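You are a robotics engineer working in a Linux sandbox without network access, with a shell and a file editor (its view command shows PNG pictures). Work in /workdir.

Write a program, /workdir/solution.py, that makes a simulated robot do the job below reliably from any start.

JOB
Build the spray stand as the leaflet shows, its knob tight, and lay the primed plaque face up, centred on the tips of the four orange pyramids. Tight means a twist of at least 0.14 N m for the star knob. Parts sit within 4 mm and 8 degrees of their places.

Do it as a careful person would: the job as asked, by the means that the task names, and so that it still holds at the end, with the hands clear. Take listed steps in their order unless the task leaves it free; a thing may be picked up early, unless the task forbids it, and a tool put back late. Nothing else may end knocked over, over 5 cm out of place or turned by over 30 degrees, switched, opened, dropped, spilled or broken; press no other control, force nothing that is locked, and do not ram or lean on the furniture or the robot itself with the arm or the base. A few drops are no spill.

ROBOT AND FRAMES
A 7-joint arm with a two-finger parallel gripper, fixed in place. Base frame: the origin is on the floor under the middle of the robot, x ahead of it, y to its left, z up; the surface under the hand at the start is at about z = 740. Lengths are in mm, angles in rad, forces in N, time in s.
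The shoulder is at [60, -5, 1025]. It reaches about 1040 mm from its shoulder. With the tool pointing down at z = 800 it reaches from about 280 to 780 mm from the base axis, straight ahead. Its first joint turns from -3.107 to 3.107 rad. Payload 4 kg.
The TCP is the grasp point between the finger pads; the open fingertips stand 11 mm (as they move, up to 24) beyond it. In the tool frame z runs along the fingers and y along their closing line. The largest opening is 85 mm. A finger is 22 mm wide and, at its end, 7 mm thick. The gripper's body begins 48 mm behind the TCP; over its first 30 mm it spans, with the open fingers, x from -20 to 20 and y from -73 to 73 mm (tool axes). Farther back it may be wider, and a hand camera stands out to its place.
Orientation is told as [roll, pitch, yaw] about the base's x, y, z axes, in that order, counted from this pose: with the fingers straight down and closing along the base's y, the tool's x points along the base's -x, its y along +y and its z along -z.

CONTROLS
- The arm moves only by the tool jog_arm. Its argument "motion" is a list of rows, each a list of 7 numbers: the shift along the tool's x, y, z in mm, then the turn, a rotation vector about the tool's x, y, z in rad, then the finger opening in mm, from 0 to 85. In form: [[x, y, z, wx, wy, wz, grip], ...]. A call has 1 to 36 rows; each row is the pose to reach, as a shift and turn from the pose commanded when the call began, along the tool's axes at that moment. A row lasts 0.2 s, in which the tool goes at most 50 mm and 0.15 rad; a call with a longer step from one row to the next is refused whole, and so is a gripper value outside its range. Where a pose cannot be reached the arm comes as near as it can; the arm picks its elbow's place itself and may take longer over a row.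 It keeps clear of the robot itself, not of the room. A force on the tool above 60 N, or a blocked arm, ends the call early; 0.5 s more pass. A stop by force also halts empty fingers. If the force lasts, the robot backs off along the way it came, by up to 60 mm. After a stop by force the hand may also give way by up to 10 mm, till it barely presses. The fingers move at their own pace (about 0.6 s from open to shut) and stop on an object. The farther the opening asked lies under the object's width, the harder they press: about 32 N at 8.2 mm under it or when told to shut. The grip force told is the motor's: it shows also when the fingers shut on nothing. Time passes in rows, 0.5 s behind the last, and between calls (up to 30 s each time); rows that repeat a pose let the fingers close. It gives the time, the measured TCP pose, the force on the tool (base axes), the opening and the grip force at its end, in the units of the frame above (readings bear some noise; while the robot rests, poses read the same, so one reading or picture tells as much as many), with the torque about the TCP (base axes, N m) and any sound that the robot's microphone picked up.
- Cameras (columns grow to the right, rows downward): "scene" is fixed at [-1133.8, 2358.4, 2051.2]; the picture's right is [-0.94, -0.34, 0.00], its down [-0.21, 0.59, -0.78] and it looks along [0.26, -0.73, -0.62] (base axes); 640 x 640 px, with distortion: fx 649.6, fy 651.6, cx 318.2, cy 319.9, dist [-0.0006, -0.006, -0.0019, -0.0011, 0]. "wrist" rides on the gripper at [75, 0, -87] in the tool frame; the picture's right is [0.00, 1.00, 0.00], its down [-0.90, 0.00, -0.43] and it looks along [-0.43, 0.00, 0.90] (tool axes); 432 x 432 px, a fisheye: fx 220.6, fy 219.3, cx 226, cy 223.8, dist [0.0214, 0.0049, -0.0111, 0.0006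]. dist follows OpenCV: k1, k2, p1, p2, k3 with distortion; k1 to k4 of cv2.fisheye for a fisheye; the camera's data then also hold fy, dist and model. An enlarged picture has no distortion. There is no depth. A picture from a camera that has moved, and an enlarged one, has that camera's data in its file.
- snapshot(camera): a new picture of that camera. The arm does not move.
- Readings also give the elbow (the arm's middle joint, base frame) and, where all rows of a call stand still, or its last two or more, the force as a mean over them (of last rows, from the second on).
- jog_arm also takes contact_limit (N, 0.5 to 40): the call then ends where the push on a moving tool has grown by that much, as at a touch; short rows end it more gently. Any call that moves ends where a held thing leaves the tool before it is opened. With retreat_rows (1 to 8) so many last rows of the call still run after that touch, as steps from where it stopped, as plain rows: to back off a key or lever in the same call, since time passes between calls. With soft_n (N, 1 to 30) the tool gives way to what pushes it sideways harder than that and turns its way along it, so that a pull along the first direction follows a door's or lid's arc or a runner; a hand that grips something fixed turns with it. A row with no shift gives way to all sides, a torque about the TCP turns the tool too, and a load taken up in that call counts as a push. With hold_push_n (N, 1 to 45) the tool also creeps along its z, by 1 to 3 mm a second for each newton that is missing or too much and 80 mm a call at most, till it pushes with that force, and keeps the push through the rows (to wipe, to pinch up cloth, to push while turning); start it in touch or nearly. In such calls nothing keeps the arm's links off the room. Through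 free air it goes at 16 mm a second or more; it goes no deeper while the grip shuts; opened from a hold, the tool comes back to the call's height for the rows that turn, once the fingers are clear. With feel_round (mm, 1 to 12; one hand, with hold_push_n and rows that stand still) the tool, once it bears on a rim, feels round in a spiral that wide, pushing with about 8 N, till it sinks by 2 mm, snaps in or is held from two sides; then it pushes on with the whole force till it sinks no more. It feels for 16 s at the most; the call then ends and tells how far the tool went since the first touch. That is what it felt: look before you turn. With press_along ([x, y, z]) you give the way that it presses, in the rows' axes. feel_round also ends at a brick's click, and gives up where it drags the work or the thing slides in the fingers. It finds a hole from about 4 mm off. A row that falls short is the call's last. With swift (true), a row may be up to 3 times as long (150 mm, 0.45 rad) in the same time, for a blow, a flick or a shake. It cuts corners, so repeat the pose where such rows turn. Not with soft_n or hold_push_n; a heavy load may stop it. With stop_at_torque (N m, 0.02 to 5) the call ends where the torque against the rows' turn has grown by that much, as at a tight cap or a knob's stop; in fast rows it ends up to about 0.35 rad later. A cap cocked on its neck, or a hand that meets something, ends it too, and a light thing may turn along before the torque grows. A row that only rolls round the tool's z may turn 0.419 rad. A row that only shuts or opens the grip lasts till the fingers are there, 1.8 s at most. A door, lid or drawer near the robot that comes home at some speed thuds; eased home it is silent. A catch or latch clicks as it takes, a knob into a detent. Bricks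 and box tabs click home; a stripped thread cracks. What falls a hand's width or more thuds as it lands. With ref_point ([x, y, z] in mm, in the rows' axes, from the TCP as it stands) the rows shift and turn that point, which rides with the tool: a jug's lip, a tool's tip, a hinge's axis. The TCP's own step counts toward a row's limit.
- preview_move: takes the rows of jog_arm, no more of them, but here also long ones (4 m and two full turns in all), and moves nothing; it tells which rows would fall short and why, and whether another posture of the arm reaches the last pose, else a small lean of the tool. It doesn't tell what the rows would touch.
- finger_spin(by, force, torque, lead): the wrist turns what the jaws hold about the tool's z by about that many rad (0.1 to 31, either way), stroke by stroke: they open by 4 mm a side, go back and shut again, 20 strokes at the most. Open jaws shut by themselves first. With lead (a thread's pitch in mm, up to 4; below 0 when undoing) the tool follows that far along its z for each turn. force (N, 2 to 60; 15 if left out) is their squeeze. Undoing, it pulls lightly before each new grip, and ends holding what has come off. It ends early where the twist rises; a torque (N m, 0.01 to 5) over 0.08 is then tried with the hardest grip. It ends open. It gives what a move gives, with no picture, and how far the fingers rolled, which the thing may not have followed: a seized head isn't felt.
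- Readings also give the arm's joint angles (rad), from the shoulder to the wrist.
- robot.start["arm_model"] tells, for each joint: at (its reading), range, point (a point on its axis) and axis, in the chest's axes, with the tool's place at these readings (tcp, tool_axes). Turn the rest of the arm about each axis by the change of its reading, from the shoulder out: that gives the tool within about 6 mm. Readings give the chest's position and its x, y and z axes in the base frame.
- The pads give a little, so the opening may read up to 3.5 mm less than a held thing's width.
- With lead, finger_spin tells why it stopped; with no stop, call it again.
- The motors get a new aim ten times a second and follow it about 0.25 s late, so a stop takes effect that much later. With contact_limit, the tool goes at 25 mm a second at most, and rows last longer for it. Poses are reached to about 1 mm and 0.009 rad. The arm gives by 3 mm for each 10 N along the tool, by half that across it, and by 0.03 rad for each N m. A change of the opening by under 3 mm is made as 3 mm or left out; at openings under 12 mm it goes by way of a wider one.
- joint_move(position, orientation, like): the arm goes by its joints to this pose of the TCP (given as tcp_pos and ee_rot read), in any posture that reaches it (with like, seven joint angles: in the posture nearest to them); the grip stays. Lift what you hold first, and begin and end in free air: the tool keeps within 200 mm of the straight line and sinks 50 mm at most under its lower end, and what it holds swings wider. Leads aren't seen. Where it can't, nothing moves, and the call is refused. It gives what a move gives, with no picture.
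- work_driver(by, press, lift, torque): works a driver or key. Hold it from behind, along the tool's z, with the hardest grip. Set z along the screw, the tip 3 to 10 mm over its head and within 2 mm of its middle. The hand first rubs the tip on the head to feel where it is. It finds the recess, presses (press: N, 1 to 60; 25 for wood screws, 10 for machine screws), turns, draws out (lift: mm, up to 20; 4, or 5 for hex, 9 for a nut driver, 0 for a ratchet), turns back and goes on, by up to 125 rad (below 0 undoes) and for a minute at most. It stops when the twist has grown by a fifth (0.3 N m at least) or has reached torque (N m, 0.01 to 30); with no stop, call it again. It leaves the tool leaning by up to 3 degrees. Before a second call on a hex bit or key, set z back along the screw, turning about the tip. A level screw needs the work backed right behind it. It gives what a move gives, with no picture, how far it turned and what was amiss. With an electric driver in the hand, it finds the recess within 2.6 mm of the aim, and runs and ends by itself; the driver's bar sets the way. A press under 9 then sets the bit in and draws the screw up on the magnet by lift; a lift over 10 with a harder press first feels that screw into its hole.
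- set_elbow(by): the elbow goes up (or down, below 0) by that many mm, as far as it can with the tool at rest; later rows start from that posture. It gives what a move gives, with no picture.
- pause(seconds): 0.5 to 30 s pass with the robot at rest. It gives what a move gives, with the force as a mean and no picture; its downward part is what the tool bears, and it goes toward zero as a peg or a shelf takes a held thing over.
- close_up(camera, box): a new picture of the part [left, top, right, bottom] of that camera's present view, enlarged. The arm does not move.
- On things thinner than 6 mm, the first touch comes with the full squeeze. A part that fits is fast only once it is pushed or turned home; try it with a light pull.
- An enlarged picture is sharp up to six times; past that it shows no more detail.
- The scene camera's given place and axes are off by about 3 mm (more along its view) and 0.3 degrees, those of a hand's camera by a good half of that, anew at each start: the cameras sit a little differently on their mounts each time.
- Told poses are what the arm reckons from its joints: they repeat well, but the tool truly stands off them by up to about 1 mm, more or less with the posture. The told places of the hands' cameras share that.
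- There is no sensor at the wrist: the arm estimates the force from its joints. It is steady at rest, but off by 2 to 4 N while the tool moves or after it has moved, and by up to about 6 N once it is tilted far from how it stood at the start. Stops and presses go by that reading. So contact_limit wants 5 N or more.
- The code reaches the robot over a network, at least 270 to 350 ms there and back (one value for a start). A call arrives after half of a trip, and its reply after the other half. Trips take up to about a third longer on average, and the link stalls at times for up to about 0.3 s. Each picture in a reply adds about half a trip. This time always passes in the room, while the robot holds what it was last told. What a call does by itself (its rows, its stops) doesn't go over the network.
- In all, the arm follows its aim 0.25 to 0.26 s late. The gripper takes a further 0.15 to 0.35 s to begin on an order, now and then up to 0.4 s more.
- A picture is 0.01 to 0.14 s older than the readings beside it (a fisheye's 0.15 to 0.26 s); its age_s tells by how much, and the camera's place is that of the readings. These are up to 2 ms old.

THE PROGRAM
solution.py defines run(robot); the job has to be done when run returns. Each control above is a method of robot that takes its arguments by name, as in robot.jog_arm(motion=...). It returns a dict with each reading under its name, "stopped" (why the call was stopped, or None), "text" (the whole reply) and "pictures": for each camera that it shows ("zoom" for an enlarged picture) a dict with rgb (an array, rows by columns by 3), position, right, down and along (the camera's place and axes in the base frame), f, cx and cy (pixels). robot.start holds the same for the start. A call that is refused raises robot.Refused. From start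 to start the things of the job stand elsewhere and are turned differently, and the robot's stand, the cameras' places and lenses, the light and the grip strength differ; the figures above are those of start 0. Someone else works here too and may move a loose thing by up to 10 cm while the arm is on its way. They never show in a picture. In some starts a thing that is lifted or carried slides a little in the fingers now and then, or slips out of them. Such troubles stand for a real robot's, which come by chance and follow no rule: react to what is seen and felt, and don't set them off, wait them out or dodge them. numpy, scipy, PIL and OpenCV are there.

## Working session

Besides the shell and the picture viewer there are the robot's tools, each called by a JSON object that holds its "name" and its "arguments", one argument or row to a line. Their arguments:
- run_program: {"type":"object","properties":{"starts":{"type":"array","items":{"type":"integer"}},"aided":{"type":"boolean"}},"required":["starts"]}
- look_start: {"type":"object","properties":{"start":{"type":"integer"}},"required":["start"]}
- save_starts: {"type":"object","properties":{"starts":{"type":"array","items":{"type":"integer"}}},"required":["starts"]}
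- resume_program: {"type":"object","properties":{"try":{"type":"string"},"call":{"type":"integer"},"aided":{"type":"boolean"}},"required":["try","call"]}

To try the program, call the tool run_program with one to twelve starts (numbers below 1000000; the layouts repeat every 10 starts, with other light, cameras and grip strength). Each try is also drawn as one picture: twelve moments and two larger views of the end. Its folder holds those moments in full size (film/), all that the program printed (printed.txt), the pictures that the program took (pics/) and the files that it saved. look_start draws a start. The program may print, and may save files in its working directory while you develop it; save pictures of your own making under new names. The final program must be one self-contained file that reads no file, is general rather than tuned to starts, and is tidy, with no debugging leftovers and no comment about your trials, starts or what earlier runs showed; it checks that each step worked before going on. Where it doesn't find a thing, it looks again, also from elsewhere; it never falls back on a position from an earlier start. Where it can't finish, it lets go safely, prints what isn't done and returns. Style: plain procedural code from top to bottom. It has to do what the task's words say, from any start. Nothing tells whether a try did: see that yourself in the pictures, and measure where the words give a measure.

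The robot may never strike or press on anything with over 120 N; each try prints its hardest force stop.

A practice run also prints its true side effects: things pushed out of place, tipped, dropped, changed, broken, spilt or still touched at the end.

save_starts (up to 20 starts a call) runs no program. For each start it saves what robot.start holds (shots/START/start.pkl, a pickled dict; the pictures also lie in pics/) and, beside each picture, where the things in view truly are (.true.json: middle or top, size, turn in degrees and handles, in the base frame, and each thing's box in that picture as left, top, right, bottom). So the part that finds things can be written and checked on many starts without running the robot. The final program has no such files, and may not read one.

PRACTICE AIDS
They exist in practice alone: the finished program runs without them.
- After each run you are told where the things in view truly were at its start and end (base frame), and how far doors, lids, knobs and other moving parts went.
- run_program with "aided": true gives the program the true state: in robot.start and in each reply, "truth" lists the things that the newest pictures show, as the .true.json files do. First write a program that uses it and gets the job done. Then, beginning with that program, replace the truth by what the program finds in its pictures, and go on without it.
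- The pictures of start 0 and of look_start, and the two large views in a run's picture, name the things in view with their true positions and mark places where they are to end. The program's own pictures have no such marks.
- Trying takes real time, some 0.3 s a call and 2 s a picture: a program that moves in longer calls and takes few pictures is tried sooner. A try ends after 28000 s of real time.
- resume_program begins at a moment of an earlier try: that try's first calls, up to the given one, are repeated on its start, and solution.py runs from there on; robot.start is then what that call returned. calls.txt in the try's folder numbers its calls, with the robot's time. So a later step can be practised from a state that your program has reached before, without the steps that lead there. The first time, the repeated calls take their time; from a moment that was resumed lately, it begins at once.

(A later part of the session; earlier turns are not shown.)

{"name": "run_program", "arguments": {
  "starts": [30,32,33,34,35,36,37,38,39]
}}

```text
start 30: the program ran to its end; ended at 1003 s after 620 calls; force stops 0; side effects: none; picture: runs/017_start30/film.png
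truly, at the start (base frame, mm): square column middle [512.0, -385.0, 780.0], turned 33.0 degrees; blue cross arm middle [627.0, 205.0, 765.0], turned 0.0 degrees; white cross arm middle [627.0, 320.0, 771.0], turned 0.0 degrees; orange pyramid middle [552.0, 108.0, 778.0], turned 120.0 degrees; orange pyramid middle [448.0, -72.0, 767.0], turned 117.0 degrees; orange pyramid middle [766.0, -223.0, 778.0], turned -58.0 degrees; orange pyramid middle [690.0, 74.0, 778.0], turned 121.0 degrees; primed plaque middle [672.0, -360.0, 784.0], turned -90.0 degrees; star knob middle [431.0, -427.0, 749.0], turned 26.0 degrees; stand foot middle [627.0, -50.0, 807.0], turned -90.0 degrees
truly, at the end (base frame, mm): square column middle [627.0, -50.0, 790.0], turned 45.0 degrees; blue cross arm middle [627.0, 205.0, 765.0], turned 0.0 degrees; white cross arm middle [388.0, 212.0, 756.0], turned 90.0 degrees; orange pyramid middle [372.0, -364.0, 764.0], turned 30.0 degrees; orange pyramid middle [448.0, -72.0, 767.0], turned 117.0 degrees; orange pyramid middle [403.0, 411.0, 764.0], turned 151.0 degrees; primed plaque middle [672.0, -360.0, 784.0], turned -90.0 degrees; star knob middle [431.0, -427.0, 749.0], turned 26.0 degrees; stand foot middle [627.0, -50.0, 807.0], turned -90.0 degrees; spray kit board middle [627.0, -50.0, 757.0], turned -90.0 degrees
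Setback: the pyramid slipped out of the fingers.
Setback: there is no way to bring the blue arm to its place.
Setback: there is no way to bring the blue arm to its place.
Setback: there is no way to bring the blue arm to its place.
Setback: the white arm slipped out of the fingers.
Setback: the white arm slipped out of the fingers.
Setback: there is no way to bring the blue arm to its place.
Traceback (most recent call last):
  File "solution.py", line 1470, in run
    try: _run(Spy(robot))
         ~~~~^^^^^^^^^^^^
  File "solution.py", line 1395, in run
    persist(slip_over_post, "blue arm")
    ~~~~~~~^^^^^^^^^^^^^^^^^^^^^^^^^^^^
  File "solution.py", line 1467, in persist
    log('==== STEP',step.__name__,a,'after call',NOW['robot'].n); return _persist(step,*a)
                                                                         ~~~~~~~~^^^^^^^^^
  File "solution.py", line 1382, in persist
    raise Trouble("it failed again and again")
<run_path>.Trouble: it failed again and again

start 32: the program ran to its end; ended at 681 s after 286 calls; force stops 0; side effects: none; picture: runs/017_start32/film.png
truly, at the start (base frame, mm): square column middle [472.0, -624.0, 757.0], turned 9.0 degrees; blue cross arm middle [627.0, 105.0, 765.0], turned 0.0 degrees; white cross arm middle [627.0, 220.0, 771.0], turned 0.0 degrees; orange pyramid middle [552.0, 8.0, 778.0], turned 120.0 degrees; orange pyramid middle [408.0, -301.0, 763.0], turned 175.0 degrees; orange pyramid middle [773.0, -232.0, 776.0], turned 127.0 degrees; orange pyramid middle [757.0, -42.0, 778.0], turned -161.0 degrees; primed plaque middle [672.0, -460.0, 784.0], turned -90.0 degrees; star knob middle [424.0, -417.0, 749.0], turned -27.0 degrees; stand foot middle [627.0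, -150.0, 807.0], turned -90.0 degrees; spray kit board middle [627.0, -150.0, 757.0], turned -90.0 degrees
truly, at the end (base frame, mm): blue cross arm middle [627.0, -151.0, 825.0], turned -45.0 degrees; white cross arm middle [627.0, -150.0, 831.0], turned 45.0 degrees; orange pyramid middle [678.0, -207.0, 853.0], turned 150.0 degrees; orange pyramid middle [687.0, -99.0, 853.0], turned -90.0 degrees; orange pyramid middle [573.0, -89.0, 853.0], turned 30.0 degrees; orange pyramid middle [566.0, -205.0, 853.0], turned 150.0 degrees; primed plaque middle [629.0, -150.0, 886.0], turned -90.0 degrees; star knob middle [627.0, -150.0, 856.0], turned -169.0 degrees; stand foot middle [627.0, -150.0, 807.0], turned -90.0 degrees; spray kit board middle [627.0, -150.0, 757.0], turned -90.0 degrees
Done.

start 33: the program ran to its end; ended at 747 s after 335 calls; force stops 0; side effects: none; picture: runs/017_start33/film.png
truly, at the start (base frame, mm): square column middle [490.0, -262.0, 780.0], turned -36.0 degrees; blue cross arm middle [627.0, 205.0, 765.0], turned 0.0 degrees; white cross arm middle [627.0, 320.0, 771.0], turned 0.0 degrees; orange pyramid middle [552.0, 108.0, 778.0], turned 120.0 degrees; orange pyramid middle [497.0, 16.0, 778.0], turned -2.0 degrees; orange pyramid middle [659.0, -198.0, 778.0], turned -103.0 degrees; orange pyramid middle [697.0, 83.0, 778.0], turned -39.0 degrees; primed plaque middle [672.0, -360.0, 784.0], turned -90.0 degrees; star knob middle [452.0, -334.0, 752.0], turned 70.0 degrees
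truly, at the end (base frame, mm): blue cross arm middle [628.0, -50.0, 825.0], turned -45.0 degrees; white cross arm middle [627.0, -50.0, 831.0], turned 45.0 degrees; orange pyramid middle [678.0, 8.0, 853.0], turned 151.0 degrees; orange pyramid middle [687.0, -101.0, 853.0], turned 31.0 degrees; orange pyramid middle [574.0, 1.0, 853.0], turned -90.0 degrees; orange pyramid middle [574.0, -111.0, 853.0], turned -90.0 degrees; primed plaque middle [628.0, -49.0, 886.0], turned -90.0 degrees; star knob middle [627.0, -50.0, 856.0], turned 151.0 degrees; stand foot middle [627.0, -50.0, 807.0], turned -90.0 degrees; spray kit board middle [627.0, -50.0, 757.0], turned -90.0 degrees
Setback: the blue arm is not where it was.
Done.

start 34: the program ran to its end; ended at 730 s after 432 calls; force stops 0; side effects: none; picture: runs/017_start34/film.png
truly, at the start (base frame, mm): square column middle [505.0, -440.0, 780.0], turned -54.0 degrees; blue cross arm middle [627.0, 55.0, 765.0], turned 0.0 degrees; white cross arm middle [627.0, 170.0, 771.0], turned 0.0 degrees; orange pyramid middle [552.0, -42.0, 778.0], turned 120.0 degrees; orange pyramid middle [457.0, -223.0, 774.0], turned 66.0 degrees; orange pyramid middle [663.0, -330.0, 778.0], turned -108.0 degrees; orange pyramid middle [734.0, -54.0, 778.0], turned -121.0 degrees; primed plaque middle [672.0, -510.0, 784.0], turned -90.0 degrees; star knob middle [457.0, -521.0, 757.0], turned 109.0 degrees
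truly, at the end (base frame, mm): square column middle [627.0, -199.0, 790.0], turned -135.0 degrees; blue cross arm middle [627.0, -200.0, 825.0], turned -45.0 degrees; white cross arm middle [628.0, -199.0, 831.0], turned 45.0 degrees; orange pyramid middle [552.0, -42.0, 778.0], turned 120.0 degrees; orange pyramid middle [457.0, -223.0, 774.0], turned 66.0 degrees; orange pyramid middle [385.0, -365.0, 764.0], turned -165.0 degrees; orange pyramid middle [734.0, -54.0, 778.0], turned -121.0 degrees; primed plaque middle [672.0, -510.0, 784.0], turned -90.0 degrees; star knob middle [397.0, -474.0, 749.0], turned 158.0 degrees; stand foot middle [627.0, -200.0, 807.0], turned -90.0 degrees; spray kit board middle [627.0, -200.0, 757.0], turned -90.0 degrees
Setback: the knob slipped out of the fingers.
Setback: the pyramid slipped out of the fingers.
Setback: there is no way to bring the knob to its place.
Setback: the pyramid met something on its way down.
Setback: the pyramid slipped out of the fingers.
Setback: there is no way to bring the knob to its place.
Traceback (most recent call last):
  File "solution.py", line 1470, in run
    try: _run(Spy(robot))
         ~~~~^^^^^^^^^^^^
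  File "solution.py", line 1397, in run
    persist(screw_on_knob)
    ~~~~~~~^^^^^^^^^^^^^^^
  File "solution.py", line 1467, in persist
    log('==== STEP',step.__name__,a,'after call',NOW['robot'].n); return _persist(step,*a)
                                                                         ~~~~~~~~^^^^^^^^^
  File "solution.py", line 1382, in persist
    raise Trouble("it failed again and again")
<run_path>.Trouble: it failed again and again

start 35: the program ran to its end; ended at 1181 s after 561 calls; force stops 0; side effects: none; picture: runs/017_start35/film.png
truly, at the start (base frame, mm): square column middle [424.0, -335.0, 757.0], turned 110.0 degrees; blue cross arm middle [627.0, 255.0, 765.0], turned 0.0 degrees; white cross arm middle [627.0, 370.0, 771.0], turned 0.0 degrees; orange pyramid middle [552.0, 158.0, 778.0], turned 120.0 degrees; orange pyramid middle [504.0, 25.0, 778.0], turned -104.0 degrees; orange pyramid middle [752.0, -157.0, 778.0], turned 21.0 degrees; orange pyramid middle [762.0, -27.0, 778.0], turned -90.0 degrees; primed plaque middle [672.0, -310.0, 784.0], turned -90.0 degrees; star knob middle [523.0, -435.0, 753.0], turned -9.0 degrees
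truly, at the end (base frame, mm): square column middle [628.0, 0.0, 790.0], turned -135.0 degrees; blue cross arm middle [627.0, 0.0, 825.0], turned -45.0 degrees; white cross arm middle [627.0, 0.0, 831.0], turned 45.0 degrees; orange pyramid middle [649.0, 105.0, 766.0], turned -83.0 degrees; orange pyramid middle [574.0, 51.0, 853.0], turned -90.0 degrees; orange pyramid middle [492.0, 227.0, 770.0], turned -136.0 degrees; orange pyramid middle [687.0, -51.0, 853.0], turned 30.0 degrees; primed plaque middle [672.0, -310.0, 784.0], turned -90.0 degrees; star knob middle [627.0, 0.0, 856.0], turned 33.0 degrees; stand foot middle [627.0, 0.0, 807.0], turned -90.0 degrees; spray kit board middle [627.0, 0.0, 757.0], turned -90.0 degrees
Setback: the column slipped out of the fingers.
Setback: the pyramid slipped out of the fingers.
Setback: the pyramid slipped out of the fingers.
Setback: the pyramid met something on its way down.
Setback: the pyramid slipped out of the fingers.
Setback: the fingers missed the pyramid.
Setback: there is no way to bring the pyramid to its place.
Setback: the pyramid slipped out of the fingers.
Traceback (most recent call last):
  File "solution.py", line 1470, in run
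    try: _run(Spy(robot))
         ~~~~^^^^^^^^^^^^
  File "solution.py", line 1398, in run
    persist(set_pyramids)
    ~~~~~~~^^^^^^^^^^^^^^
  File "solution.py", line 1467, in persist
    log('==== STEP',step.__name__,a,'after call',NOW['robot'].n); return _persist(step,*a)
                                                                         ~~~~~~~~^^^^^^^^^
  File "solution.py", line 1382, in persist
    raise Trouble("it failed again and again")
<run_path>.Trouble: it failed again and again

start 36: the program ran to its end; ended at 877 s after 549 calls; force stops 0; side effects: none; picture: runs/017_start36/film.png
truly, at the start (base frame, mm): square column middle [438.0, -304.0, 765.0], turned -166.0 degrees; blue cross arm middle [627.0, 205.0, 765.0], turned 0.0 degrees; white cross arm middle [627.0, 320.0, 771.0], turned 0.0 degrees; orange pyramid middle [552.0, 108.0, 778.0], turned 120.0 degrees; orange pyramid middle [410.0, -105.0, 763.0], turned 141.0 degrees; orange pyramid middle [771.0, -84.0, 778.0], turned -81.0 degrees; orange pyramid middle [689.0, 70.0, 778.0], turned -75.0 degrees; primed plaque middle [672.0, -360.0, 784.0], turned -90.0 degrees; star knob middle [453.0, -436.0, 753.0], turned 88.0 degrees
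truly, at the end (base frame, mm): square column middle [627.0, -49.0, 790.0], turned -135.0 degrees; blue cross arm middle [627.0, 205.0, 765.0], turned 0.0 degrees; white cross arm middle [389.0, 231.0, 756.0], turned 90.0 degrees; orange pyramid middle [410.0, -105.0, 763.0], turned 141.0 degrees; orange pyramid middle [771.0, -84.0, 778.0], turned -81.0 degrees; orange pyramid middle [413.0, 410.0, 764.0], turned -45.0 degrees; primed plaque middle [672.0, -360.0, 784.0], turned -90.0 degrees; star knob middle [453.0, -436.0, 753.0], turned 88.0 degrees; stand foot middle [627.0, -50.0, 807.0], turned -90.0 degrees; spray kit board middle [627.0, -50.0, 757.0], turned -90.0 degrees
Setback: there is no way to bring the blue arm to its place.
Setback: there is no way to bring the blue arm to its place.
Setback: the white arm slipped out of the fingers.
Setback: there is no way to bring the blue arm to its place.
Setback: the white arm met something on its way down.
Setback: there is no way to bring the blue arm to its place.
Traceback (most recent call last):
  File "solution.py", line 1470, in run
    try: _run(Spy(robot))
         ~~~~^^^^^^^^^^^^
  File "solution.py", line 1395, in run
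    persist(slip_over_post, "blue arm")
    ~~~~~~~^^^^^^^^^^^^^^^^^^^^^^^^^^^^
  File "solution.py", line 1467, in persist
    log('==== STEP',step.__name__,a,'after call',NOW['robot'].n); return _persist(step,*a)
                                                                         ~~~~~~~~^^^^^^^^^
  File "solution.py", line 1382, in persist
    raise Trouble("it failed again and again")
<run_path>.Trouble: it failed again and again

start 37: the program ran to its end; ended at 1391 s after 708 calls; force stops 0; side effects: ss pyramid0 is still touched; picture: runs/017_start37/film.png
truly, at the start (base frame, mm): square column middle [410.0, -478.0, 757.0], turned -119.0 degrees; blue cross arm middle [627.0, 105.0, 765.0], turned 0.0 degrees; white cross arm middle [627.0, 220.0, 771.0], turned 0.0 degrees; orange pyramid middle [552.0, 8.0, 778.0], turned 120.0 degrees; orange pyramid middle [509.0, -108.0, 778.0], turned 15.0 degrees; orange pyramid middle [743.0, -277.0, 778.0], turned -167.0 degrees; orange pyramid middle [596.0, -269.0, 778.0], turned -148.0 degrees; primed plaque middle [672.0, -460.0, 784.0], turned -90.0 degrees; star knob middle [449.0, -373.0, 749.0], turned -50.0 degrees; stand foot middle [627.0, -150.0, 807.0], turned -90.0 degrees; spray kit board middle [627.0, -150.0, 757.0], turned -90.0 degrees
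truly, at the end (base frame, mm): square column middle [627.0, -149.0, 790.0], turned -45.0 degrees; blue cross arm middle [628.0, -149.0, 825.0], turned -45.0 degrees; white cross arm middle [628.0, -150.0, 831.0], turned 45.0 degrees; orange pyramid middle [377.0, -250.0, 766.0], turned 0.0 degrees; orange pyramid middle [354.0, -439.0, 764.0], turned -90.0 degrees; orange pyramid middle [386.0, -354.0, 764.0], turned -166.0 degrees; orange pyramid middle [570.0, -360.0, 760.0], turned 157.0 degrees; primed plaque middle [350.0, -551.0, 750.0], turned -180.0 degrees; star knob middle [673.0, -115.0, 842.0], turned 161.0 degrees; packing board middle [507.0, -365.0, 607.0], turned -90.0 degrees; brown carton back bottom flap middle [413.0, -65.0, 612.0], turned to 0.0 degrees (shut 90.0, open 0.0); stand foot middle [627.0, -150.0, 807.0], turned -90.0 degrees; spray kit board middle [627.0, -150.0, 757.0], turned -90.0 degrees; brown carton front bottom flap middle [413.0, 105.0, 602.0], turned to 0.0 degrees (shut 90.0, open 0.0); brown carton left bottom flap middle [417.0, 140.0, 609.0], turned to 0.0 degrees (shut 90.0, open 0.0)
truly, parts that move: brown carton back bottom flap turns from 90 (shut) to 0 (open) degrees: 0 at the start, 0 to 0 on the way, 0 at the end; brown carton front bottom flap turns from 90 (shut) to 0 (open) degrees: 0 at the start, 0 to 0 on the way, 0 at the end; brown carton left bottom flap turns from 90 (shut) to 0 (open) degrees: 0 at the start, 0 to 0 on the way, 0 at the end
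Setback: the pyramid is not where it was.
Setback: the pyramid slipped out of the fingers.
Setback: the knob was not found.
Setback: the knob was not found.
Setback: the knob was not found.
Setback: the knob was not found.
Setback: there is no way to bring the knob to its place.
Setback: the fingers missed the pyramid.
Traceback (most recent call last):
  File "solution.py", line 1470, in run
    try: _run(Spy(robot))
         ~~~~^^^^^^^^^^^^
  File "solution.py", line 1397, in run
    persist(screw_on_knob)
    ~~~~~~~^^^^^^^^^^^^^^^
  File "solution.py", line 1467, in persist
    log('==== STEP',step.__name__,a,'after call',NOW['robot'].n); return _persist(step,*a)
                                                                         ~~~~~~~~^^^^^^^^^
  File "solution.py", line 1382, in persist
    raise Trouble("it failed again and again")
<run_path>.Trouble: it failed again and again

start 38: the program ran to its end; ended at 748 s after 330 calls; force stops 0; side effects: none; picture: runs/017_start38/film.png
truly, at the start (base frame, mm): square column middle [27.0, -643.0, 765.0], turned -111.0 degrees; blue cross arm middle [553.0, -405.0, 765.0], turned -45.0 degrees; white cross arm middle [634.0, -323.0, 771.0], turned -45.0 degrees; orange pyramid middle [431.0, -420.0, 778.0], turned 75.0 degrees; orange pyramid middle [161.0, -596.0, 778.0], turned 89.0 degrees; orange pyramid middle [435.0, -695.0, 778.0], turned -136.0 degrees; orange pyramid middle [507.0, -497.0, 778.0], turned 146.0 degrees; primed plaque middle [185.0, -836.0, 784.0], turned -135.0 degrees; star knob middle [17.0, -724.0, 764.0], turned -159.0 degrees; stand foot middle [373.0, -585.0, 807.0], turned -135.0 degrees; spray kit board middle [373.0, -585.0, 757.0],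 turned -135.0 degrees
truly, at the end (base frame, mm): square column middle [373.0, -584.0, 790.0], turned 0.0 degrees; blue cross arm middle [372.0, -585.0, 825.0], turned -90.0 degrees; white cross arm middle [373.0, -585.0, 831.0], turned 0.0 degrees; orange pyramid middle [368.0, -502.0, 853.0], turned 105.0 degrees; orange pyramid middle [289.0, -581.0, 853.0], turned 105.0 degrees; orange pyramid middle [371.0, -671.0, 853.0], turned -135.0 degrees; orange pyramid middle [449.0, -580.0, 853.0], turned 105.0 degrees; primed plaque middle [372.0, -585.0, 886.0], turned -135.0 degrees; star knob middle [373.0, -585.0, 856.0], turned 24.0 degrees; stand foot middle [373.0, -585.0, 807.0], turned -135.0 degrees; spray kit board middle [373.0, -585.0, 757.0], turned -135.0 degrees
truly, parts that move: brown carton right bottom flap turns from 90 (shut) to 0 (open) degrees: -0 at the start, -0 to -0 on the way, -0 at the end; brown carton front bottom flap turns from 90 (shut) to 0 (open) degrees: 0 at the start, 0 to 0 on the way, 0 at the end
Done.

start 39: the program ran to its end; ended at 779 s after 340 calls; force stops 0; side effects: none; picture: runs/017_start39/film.png
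truly, at the start (base frame, mm): square column middle [152.0, -520.0, 765.0], turned -80.0 degrees; blue cross arm middle [624.0, -334.0, 765.0], turned -45.0 degrees; white cross arm middle [705.0, -253.0, 771.0], turned -45.0 degrees; orange pyramid middle [502.0, -349.0, 778.0], turned 75.0 degrees; orange pyramid middle [341.0, -353.0, 767.0], turned 77.0 degrees; orange pyramid middle [458.0, -673.0, 778.0], turned -135.0 degrees; orange pyramid middle [572.0, -459.0, 778.0], turned 24.0 degrees; primed plaque middle [256.0, -765.0, 784.0], turned -135.0 degrees; star knob middle [149.0, -715.0, 764.0], turned -7.0 degrees; stand foot middle [443.0, -514.0, 807.0], turned -135.0 degrees; spray kit board middle [443.0, -514.0, 757.0], turned -135.0 degrees
truly, at the end (base frame, mm): square column middle [443.0, -514.0, 790.0], turned 0.0 degrees; blue cross arm middle [443.0, -515.0, 825.0], turned -90.0 degrees; white cross arm middle [443.0, -515.0, 831.0], turned 0.0 degrees; orange pyramid middle [518.0, -511.0, 853.0], turned 106.0 degrees; orange pyramid middle [440.0, -441.0, 853.0], turned -134.0 degrees; orange pyramid middle [440.0, -600.0, 853.0], turned -135.0 degrees; orange pyramid middle [370.0, -514.0, 853.0], turned -15.0 degrees; primed plaque middle [444.0, -517.0, 886.0], turned -135.0 degrees; star knob middle [443.0, -514.0, 856.0], turned 47.0 degrees; stand foot middle [443.0, -514.0, 807.0], turned -135.0 degrees; spray kit board middle [443.0, -514.0, 757.0], turned -135.0 degrees
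Done.
```

```bash
cd /workdir/runs && ls 017_start30 | head -20; ls 017_start30 | wc -l; grep -v "  jog.*None$" 017_start30/log.txt | cut -c1-230 | head -90
```

```text
calls.txt
film
film.png
log.txt
pics
printed.txt
solution.py
v001_locate_knob.jpg
v001_locate_knob.pkl
v002_locate_column.jpg
v002_locate_column.pkl
v003_locate_plaque.jpg
v003_locate_plaque.pkl
v004_locate_pyramid.jpg
v004_locate_pyramid.pkl
v005_locate_pyramid.jpg
v005_locate_pyramid.pkl
v006_locate_foot.jpg
v006_locate_foot.pkl
v007_locate_pyramid.jpg
185
   11 spot board [('0.23', '[624.0 -48.0 755.0 | yaw 90.0 tilt 0.0]')]
   22 spot board [('0.42', '[628.0 -48.0 755.0 | yaw 90.0 tilt 0.0]')]
   22 board [628.2 -47.7 755.7 | yaw -89.8 tilt 0.0] share 0.7672116967000322 mount [ 76.95  -1.38 -89.92]
   22 spot foot [('0.89', '[628.0 -48.0 755.7 | yaw 0.0 tilt 0.0]')]
   22 spot plaque [('0.85', '[672.0 -356.0 775.7 | yaw 90.0 tilt 0.0]')]
   22 spot blue arm [('0.82', '[628.0 208.0 755.7 | yaw 0.0 tilt 0.0]')]
   22 spot white arm [('0.85', '[628.0 324.0 755.7 | yaw 0.0 tilt 0.0]')]
   22 spot column [('0.54', '[516.0 -384.0 773.7 | yaw 0.0 tilt 0.0]')]
   22 spot knob [('0.69', '[436.0 -420.0 748.7 | yaw 0.0 tilt 0.0]')]
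   22 spot pyramid [('0.79', '[692.0 72.0 753.7 | yaw 0.0 tilt 0.0]')]
   22 spot pyramid [('0.77', '[760.0 -216.0 753.7 | yaw 0.0 tilt 0.0]')]
   22 spot pyramid [('0.74', '[460.0 -72.0 753.7 | yaw 0.0 tilt 0.0]')]
   22 spot pyramid [('0.73', '[556.0 108.0 753.7 | yaw 0.0 tilt 0.0]')]
   34 v001_locate_knob share 0.85 [431.7 -426.1 740.2 | yaw 145.4 tilt 0.0] d [-4.3  -6.07 -8.48] rot [ -0.    -0.   145.44] n 2
   40 v002_locate_column share 0.91 [512.6 -384.4 780.2 | yaw -56.9 tilt 0.0] d [-3.45 -0.38  6.52] rot [  0.    -0.   -56.88] n 2
   48 v003_locate_plaque share 0.87 [672.6 -359.0 774.9 | yaw -89.8 tilt 0.0] d [ 0.64 -2.97 -0.78] rot [   0.      0.   -179.85] n 8
   58 v004_locate_pyramid share 0.87 [761.5 -219.0 755.7 | yaw -58.5 tilt 0.0] d [ 1.47 -3.05  1.97] rot [  0.     0.   -58.48] n 2
   65 v005_locate_pyramid share 0.78 [460.8 -75.8 746.7 | yaw -121.5 tilt 18.8] d [-5.57 -2.67 -8.06] rot [  17.7  -14.4 -120.2] n 2
   74 v006_locate_foot share 0.80 [627.3 -48.6 755.3 | yaw 0.2 tilt 0.0] d [-0.69 -0.58 -0.42] rot [ 0.   -0.    0.24] n 2
   82 v007_locate_pyramid share 0.88 [694.8 71.7 755.1 | yaw 120.6 tilt 0.0] d [ 2.8  -0.25  1.36] rot [  0.    -0.   120.62] n 2
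   88 v008_locate_pyramid share 0.86 [556.3 105.5 755.5 | yaw -120.0 tilt 0.0] d [ 0.31 -2.46  1.77] rot [  -0.      0.   -119.97] n 2
   96 v009_locate_blue_arm share 0.92 [626.1 205.7 754.2 | yaw -179.9 tilt 0.0] d [-1.87 -2.27 -1.49] rot [  -0.      0.   -179.93] n 4
  104 v010_locate_white_arm share 0.95 [626.0 320.5 755.0 | yaw -179.8 tilt 0.0] d [-2.03 -3.47 -0.75] rot [  -0.      0.   -179.84] n 4
  104 ==== STEP slip_over_post ('column',) after call 60
  104 plan column [512.6 -384.4 780.2 | yaw -56.9 tilt 0.0] cost 1.20 lean 0 w 34 49 49 q [ 1.24 -0.    1.01 -0.29] [ 1.34 -0.    0.97 -0.7 ] goal [627.3 -48.6 790.3 | yaw -44.8 tilt 0.0] 0.3s
  116 v011_near_column share 0.86 [512.4 -384.6 780.2 | yaw -57.0 tilt 0.0] d [-0.11 -0.21 -0.  ] rot [ 0.    0.   -0.09] n 1
  132 v012_hold_column share 0.87 [627.4 -48.5 902.2 | yaw -44.7 tilt 0.2] d [-0.84  0.74 -0.12] rot [0.08 0.41 0.06] n 1
  132    hold change (tool axes) [-1.12  0.07  0.11] [-0.23 -0.35 -0.06] gap 34.0
  132 v013_near_stand share 0.77 [627.0 -48.7 755.3 | yaw -89.9 tilt 0.0] d [-0.28 -0.08 -0.  ] rot [ 0.   0.  -0.1] n 1
  149 v014_locate_column share 0.90 [627.8 -49.0 789.6 | yaw 45.1 tilt 0.0] d [ 0.53 -0.4  -0.65] rot [-0.   -0.   89.88] n 2
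  149 ==== STEP clear_room () after call 82
  149 plan knob [431.7 -426.1 740.2 | yaw 145.4 tilt 0.0] cost 0.00 lean 0 w 33 48 48 q [ 1.39 -0.    0.85 -1.84] [ 1.48  0.    0.8  -0.6 ] goal [369.9 -448.8 740.7 | yaw -89.8 tilt 0.0] 0.2s
  149 plan pyramid [694.8 71.7 755.1 | yaw 120.6 tilt 0.0] cost 2.25 lean -15 w 30 45 45 q [ 0.92 -0.62  1.3   0.88] [ 1.6  -0.84  0.89  1.1 ] goal [406.2 411.3 740.7 | yaw 150.2 tilt 0.0] 0.2s
  158 v015_near_pyramid share 0.86 [694.9 71.4 755.1 | yaw 120.7 tilt 0.0] d [ 0.1 -0.3 -0. ] rot [0.  0.  0.1] n 1
  168 PRINT Setback: the pyramid slipped out of the fingers.
  178 v016_locate_pyramid share 0.90 [686.3 75.8 755.1 | yaw -10.8 tilt 0.0] d [-4.58 -5.36 -0.59] rot [   0.      0.   -132.25] n 2
  178 plan knob [431.7 -426.1 740.2 | yaw 145.4 tilt 0.0] cost 0.00 lean 0 w 33 48 48 q [ 1.39 -0.    0.85 -1.84] [ 1.48  0.    0.8  -0.6 ] goal [369.9 -448.8 740.7 | yaw -89.8 tilt 0.0] 0.0s
  178 plan pyramid [686.3 75.8 755.1 | yaw -10.8 tilt 0.0] cost 1.02 lean 0 w 30 45 45 q [ 0.7  -0.5   1.5   0.58] [ 1.27 -0.54  1.2   0.77] goal [406.2 411.3 740.7 | yaw 150.2 tilt 0.0] 0.0s
  185 v017_near_pyramid share 0.87 [686.5 75.2 755.1 | yaw 109.3 tilt 0.0] d [ 0.27 -0.59 -0.  ] rot [ 0.   -0.    0.01] n 1
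  201 v018_hold_pyramid share 0.82 [407.2 411.5 771.5 | yaw 150.1 tilt 0.4] d [ 0.   -0.65 -0.05] rot [ 0.16 -0.2  -0.05] n 1
  201    hold change (tool axes) [-0.56  0.3  -0.13] [-0.09  0.23 -0.08] gap 29.6
  215 v019_locate_pyramid share 0.84 [408.7 410.8 740.0 | yaw 150.6 tilt 0.0] d [ 2.47 -0.54 -0.68] rot [-0.    0.    0.37] n 2
  215 plan pyramid [761.5 -219.0 755.7 | yaw -58.5 tilt 0.0] cost 3.32 lean 0 w 30 45 45 q [0.94 0.33 0.91 0.56] [ 1.3   0.1   1.23 -1.33] goal [369.6 -368.9 740.7 | yaw 150.2 tilt 0.0] 0.0s
  215 plan pyramid [460.8 -75.8 746.7 | yaw -121.5 tilt 18.8] cost 3.08 lean 0 w 30 45 45 q [ 2.08 -0.65  0.49 -1.59] [ 1.3   0.1   1.23 -1.33] goal [369.6 -368.9 740.7 | yaw 150.2 tilt 0.0] 0.1s
  215 plan pyramid [556.3 105.5 755.5 | yaw -120.0 tilt 0.0] cost 0.44 lean 0 w 30 45 45 q [ 1.03  0.32  1.5  -1.04] [ 1.35  0.3   1.31 -1.16] goal [366.7 311.1 740.7 | yaw -89.8 tilt 0.0] 0.0s
  215 ==== STEP slip_over_post ('blue arm',) after call 118
  215 plan blue arm [626.1 205.7 754.2 | yaw -179.9 tilt 0.0] cost inf 0.0s
  215 plan blue arm [626.1 205.7 754.2 | yaw -179.9 tilt 0.0] cost inf 0.0s
  215 plan white arm [626.0 320.5 755.0 | yaw -179.8 tilt 0.0] cost 0.40 lean 0 w 34 49 49 q [ 0.95 -0.    1.15 -0.51] [ 2.04 -0.    0.5   1.  ] goal [387.1 211.2 740.7 | yaw -89.8 tilt 0.0] 0.0s
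  222 v020_near_white_arm share 0.92 [627.1 320.9 755.0 | yaw -179.9 tilt 0.0] d [1.09 0.36 0.  ] rot [ 0.    0.   -0.06] n 1
  237 v021_hold_white_arm share 0.89 [387.2 210.5 770.8 | yaw -89.8 tilt 0.6] d [-0.07 -0.56 -0.45] rot [-0.45 -0.03  0.09] n 1
  237    hold change (tool axes) [-0.56 -0.07  0.45] [-0.03 -0.45 -0.09] gap 34.0
  251 v022_locate_white_arm share 0.95 [386.8 211.2 739.7 | yaw -89.8 tilt 0.0] d [-0.27 -0.07 -1.05] rot [-0.    0.   -0.04] n 4
  251 plan blue arm [626.1 205.7 754.2 | yaw -179.9 tilt 0.0] cost inf 0.0s
  251 plan blue arm [626.1 205.7 754.2 | yaw -179.9 tilt 0.0] cost inf 0.0s
  251 plan pyramid [556.3 105.5 755.5 | yaw -120.0 tilt 0.0] cost 0.31 lean 0 w 30 45 45 q [ 1.3  -0.48  1.25  0.85] [ 1.73 -0.77  0.86  0.8 ] goal [369.6 -368.9 740.7 | yaw 30.2 tilt 0.0] 0.0s
  261 v023_near_pyramid share 0.85 [557.3 105.3 755.5 | yaw 120.1 tilt 0.0] d [ 1.   -0.22 -0.  ] rot [ 0.   -0.    0.08] n 1
  278 v024_hold_pyramid share 0.84 [368.6 -368.2 770.8 | yaw 31.2 tilt 0.2] d [-0.51  0.32 -0.07] rot [0.1 0.2 0.9] n 1
  278    hold change (tool axes) [-0.53  0.27 -0.09] [-0.12 -0.64 -0.66] gap 29.6
  292 v025_locate_pyramid share 0.88 [369.3 -368.7 740.1 | yaw -89.9 tilt 0.0] d [-0.27  0.15 -0.61] rot [   0.      0.   -120.12] n 2
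  292 plan blue arm [626.1 205.7 754.2 | yaw -179.9 tilt 0.0] cost inf 0.0s
  292 plan blue arm [626.1 205.7 754.2 | yaw -179.9 tilt 0.0] cost inf 0.0s
  292 plan white arm [386.8 211.2 739.7 | yaw -89.8 tilt 0.0] cost 0.82 lean 0 w 34 49 49 q [2.04 0.   0.5  1.  ] [ 2.04 -0.    0.5   1.  ] goal [387.1 211.2 740.7 | yaw -89.8 tilt 0.0] 0.0s
  304 v026_near_white_arm share 0.92 [387.2 211.2 739.7 | yaw -89.8 tilt 0.0] d [0.36 0.08 0.  ] rot [-0.    0.   -0.02] n 1
  315 v027_hold_white_arm share 0.92 [387.9 211.0 771.5 | yaw -89.8 tilt 0.4] d [-0.27 -0.16  0.15] rot [-0.47  0.01  0.25] n 1
  315    hold change (tool axes) [-0.16 -0.27 -0.15] [ 0.01 -0.47 -0.25] gap 34.0
  329 v028_locate_white_arm share 0.95 [387.5 211.4 739.5 | yaw -89.9 tilt 0.0] d [ 0.38  0.19 -1.23] rot [-0.    0.   -0.19] n 4
  329 plan blue arm [626.1 205.7 754.2 | yaw -179.9 tilt 0.0] cost inf 0.0s
  329 plan blue arm [626.1 205.7 754.2 | yaw -179.9 tilt 0.0] cost inf 0.0s
  329 plan white arm [387.5 211.4 739.5 | yaw -89.9 tilt 0.0] cost 0.81 lean 0 w 34 49 49 q [2.04 0.   0.5  1.  ] [ 2.04 -0.    0.5   1.  ] goal [387.1 211.2 740.7 | yaw -89.8 tilt 0.0] 0.0s
  336 v029_near_white_arm share 0.91 [387.7 211.8 739.5 | yaw -89.9 tilt 0.0] d [0.18 0.37 0.  ] rot [-0.    0.    0.01] n 1
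  346 v030_hold_white_arm share 0.90 [387.2 211.1 771.8 | yaw -89.8 tilt 0.4] d [-0.24 -0.05  0.74] rot [-0.49  0.09  0.06] n 1
  346    hold change (tool axes) [-0.05 -0.24 -0.74] [ 0.09 -0.49 -0.06] gap 34.0
  361 v031_locate_white_arm share 0.95 [386.4 211.1 739.4 | yaw 90.1 tilt 0.0] d [-0.68 -0.09 -1.31] rot [  0.     0.   179.81] n 4
  361 PRINT Setback: there is no way to bring the blue arm to its place.
  367 plan blue arm [626.1 205.7 754.2 | yaw -179.9 tilt 0.0] cost inf 0.0s
  367 plan blue arm [626.1 205.7 754.2 | yaw -179.9 tilt 0.0] cost inf 0.0s
  367 plan white arm [386.4 211.1 739.4 | yaw 90.1 tilt 0.0] cost 0.82 lean 0 w 34 49 49 q [2.04 0.   0.49 1.  ] [ 2.04 -0.    0.5   1.  ] goal [387.1 211.2 740.7 | yaw -89.8 tilt 0.0] 0.0s
  372 v032_near_white_arm share 0.92 [386.5 211.4 739.4 | yaw -90.0 tilt 0.0] d [0.07 0.3  0.  ] rot [-0.    0.   -0.03] n 1
  383 v033_hold_white_arm share 0.89 [387.0 211.4 771.9 | yaw -89.8 tilt 0.4] d [-0.13 -0.25  0.88] rot [-0.45  0.1   0.05] n 1
  383    hold change (tool axes) [-0.25 -0.13 -0.88] [ 0.1  -0.45 -0.05] gap 34.0
  397 v034_locate_white_arm share 0.95 [386.5 210.9 739.6 | yaw -89.8 tilt 0.0] d [-0.63 -0.3  -1.15] rot [-0.    0.   -0.02] n 4
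  397 plan blue arm [626.1 205.7 754.2 | yaw -179.9 tilt 0.0] cost inf 0.0s
  397 plan blue arm [626.1 205.7 754.2 | yaw -179.9 tilt 0.0] cost inf 0.0s
  397 plan white arm [386.5 210.9 739.6 | yaw -89.8 tilt 0.0] cost 0.82 lean 0 w 34 49 49 q [2.04 0.   0.5  1.  ] [ 2.04 -0.    0.5   1.  ] goal [387.1 211.2 740.7 | yaw -89.8 tilt 0.0] 0.0s
  404 v035_near_white_arm share 0.92 [386.9 211.4 739.6 | yaw -89.8 tilt 0.0] d [0.44 0.43 0.  ] rot [-0.    0.   -0.05] n 1
  415 v036_hold_white_arm share 0.90 [387.9 211.3 771.7 | yaw -89.8 tilt 0.4] d [-0.11 -0.52  0.73] rot [-0.41 -0.15  0.02] n 1
  415    hold change (tool axes) [-0.52 -0.12 -0.73] [-0.15 -0.41 -0.02] gap 34.0
  430 v037_locate_white_arm share 0.95 [387.2 210.7 739.6 | yaw -89.8 tilt 0.0] d [ 0.05 -0.49 -1.15] rot [-0.    0.   -0.05] n 4
  430 plan blue arm [626.1 205.7 754.2 | yaw -179.9 tilt 0.0] cost inf 0.0s
```

```bash
cd /workdir/runs && for s in 30 34 35 36 37; do echo "== $s"; grep -B3 "PRINT Setback.*slipped" 017_start$s/log.txt | cut -c1-200; done | head -120
```

```text
== 30
  162   jog 2 None {'contact_limit': 8} err [ 0.9 -0.3  0.2] F [1.3, -2.7, 0.8] gap 45.2 None
  164   jog 2 None {'contact_limit': 8} err [ 0.9 -0.9  1.1] F [0.0, 0.2, 1.7] gap 45.2 None
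  165   jog 2 0 {} err [ 1.  -0.9  2. ] F [-0.8, -1.2, 1.0] gap 28.8 None
  168 PRINT Setback: the pyramid slipped out of the fingers.
--
  736   jog 2 None {'contact_limit': 8} err [0.5 0.2 0.2] F [0.2, -0.2, 0.8] gap 48.8 None
  738   jog 2 None {'contact_limit': 8} err [ 0.8 -0.   0. ] F [2.7, -2.3, -1.7] gap 48.8 None
  740   jog 2 0 {} err [0.9 0.1 0.2] F [2.6, -0.3, -0.9] gap 34.0 None
  741 PRINT Setback: the white arm slipped out of the fingers.
--
  858   jog 2 None {'contact_limit': 8} err [-0.2 -0.2 -0.5] F [2.8, -0.6, 2.4] gap 48.8 None
  860   jog 2 None {'contact_limit': 8} err [-0.5  0.1 -0.1] F [-0.3, 0.2, -0.7] gap 48.8 None
  862   jog 2 0 {} err [-0.1  0.2  0.3] F [-0.2, 0.2, 0.0] gap 34.0 None
  863 PRINT Setback: the white arm slipped out of the fingers.
== 34
  296   jog 2 None {'contact_limit': 8} err [ 1.3  0.1 -2. ] F [-0.3, 1.4, -2.7] gap 49.6 None
  297   jog 2 None {'contact_limit': 8} err [ 1.4 -0.2 -2.2] F [-0.1, 1.8, -2.8] gap 49.6 None
  298   jog 2 0 {} err [ 1.2 -0.1 -1.9] F [-0.2, 1.5, -2.8] gap 35.5 None
  305 PRINT Setback: the knob slipped out of the fingers.
--
  413   jog 2 None {'contact_limit': 8} err [-1.1  0.1  0.2] F [1.7, -1.3, -0.5] gap 45.5 None
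  415   jog 2 None {'contact_limit': 8} err [-0.3 -0.1 -0.3] F [2.0, -1.1, -0.9] gap 45.5 None
  416   jog 2 0 {} err [ 1.6 -1.9  5.9] F [3.4, -1.9, 7.4] gap 26.6 None
  418 PRINT Setback: the pyramid slipped out of the fingers.
--
  587   jog 2 None {'contact_limit': 6} err [ 0.8  0.6 17.5] F [-1.4, 0.2, 1.0] gap 17.0 stopped in row 2: the force on the tool changed by as much as was aske
  588   jog 2 None {'contact_limit': 6} err [ 0.6  0.7 18. ] F [-1.8, 0.4, 0.4] gap 16.6 stopped in row 2: the force on the tool changed by as much as was aske
  588 PRINT Setback: the pyramid met something on its way down.
  590 PRINT Setback: the pyramid slipped out of the fingers.
== 35
  120   jog 2 None {'contact_limit': 8} err [-0.2  0.5  0.3] F [-0.9, -0.9, 1.7] gap 49.3 None
  122   jog 2 None {'contact_limit': 8} err [-0.  -0.4  0.3] F [-0.8, -0.7, 0.6] gap 49.3 None
  124   jog 2 0 {} err [ 0.6 -0.1  0.4] F [-1.5, -0.8, 0.1] gap 33.9 None
  128 PRINT Setback: the column slipped out of the fingers.
--
  288   jog 2 None {'contact_limit': 8} err [-0.1  0.7  0. ] F [0.6, -1.8, 0.7] gap 45.5 None
  290   jog 2 None {'contact_limit': 8} err [-0.3  0.3  0.6] F [0.1, -2.0, -0.1] gap 45.5 None
  292   jog 2 0 {} err [1.2 1.6 3.9] F [1.6, -1.2, 5.6] gap 28.7 None
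  293 PRINT Setback: the pyramid slipped out of the fingers.
--
  706   jog 2 None {'contact_limit': 8} err [ 1.3 -0.1 -0.8] F [1.2, -1.8, 2.8] gap 44.8 None
  707   jog 2 None {'contact_limit': 8} err [ 1.2  0.6 -0.7] F [-1.0, -1.9, 1.7] gap 44.8 None
  709   jog 2 0 {} err [1.3 1.5 1.7] F [0.3, -3.0, 3.1] gap 29.7 None
  712 PRINT Setback: the pyramid slipped out of the fingers.
--
  779   jog 2 None {'contact_limit': 6} err [ 0.2 -1.9  4.4] F [0.1, -1.6, 3.0] gap 14.7 stopped in row 2: the force on the tool changed by as much as was aske
  780   jog 1 None {'contact_limit': 6} err [ 0.2 -1.5  5. ] F [0.7, -2.3, 2.9] gap 14.3 stopped in row 1: the force on the tool changed by as much as was aske
  780 PRINT Setback: the pyramid met something on its way down.
  783 PRINT Setback: the pyramid slipped out of the fingers.
--
 1172   jog 2 None {'contact_limit': 8} err [1.  0.2 1. ] F [0.6, -2.6, 0.8] gap 45.5 None
 1174   jog 2 None {'contact_limit': 8} err [0.5 0.4 0.5] F [0.4, -2.5, 0.8] gap 45.5 None
 1176   jog 2 0 {} err [0.6 0.4 0.9] F [0.4, -2.3, 1.2] gap 29.7 None
 1181 PRINT Setback: the pyramid slipped out of the fingers.
== 36
  490   jog 2 None {'contact_limit': 8} err [2.3 0.1 1.3] F [-0.6, 1.1, -0.1] gap 48.7 None
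  491   jog 2 None {'contact_limit': 8} err [2.8 0.6 1.4] F [-1.0, 1.4, 1.0] gap 48.7 None
  494   jog 2 0 {} err [2.7 0.5 1.5] F [-0.4, 1.8, 0.9] gap 34.0 None
  495 PRINT Setback: the white arm slipped out of the fingers.
== 37
  283   jog 2 None {'contact_limit': 8} err [-2.2  0.2 -2.2] F [1.2, 1.4, 0.6] gap 44.9 None
  284   jog 2 None {'contact_limit': 8} err [-2.5  0.3 -2.4] F [0.0, 1.5, -0.2] gap 44.9 None
  286   jog 2 0 {} err [-2.1 -0.  -0.5] F [-0.5, 1.1, 3.1] gap 30.0 None
  290 PRINT Setback: the pyramid slipped out of the fingers.
```

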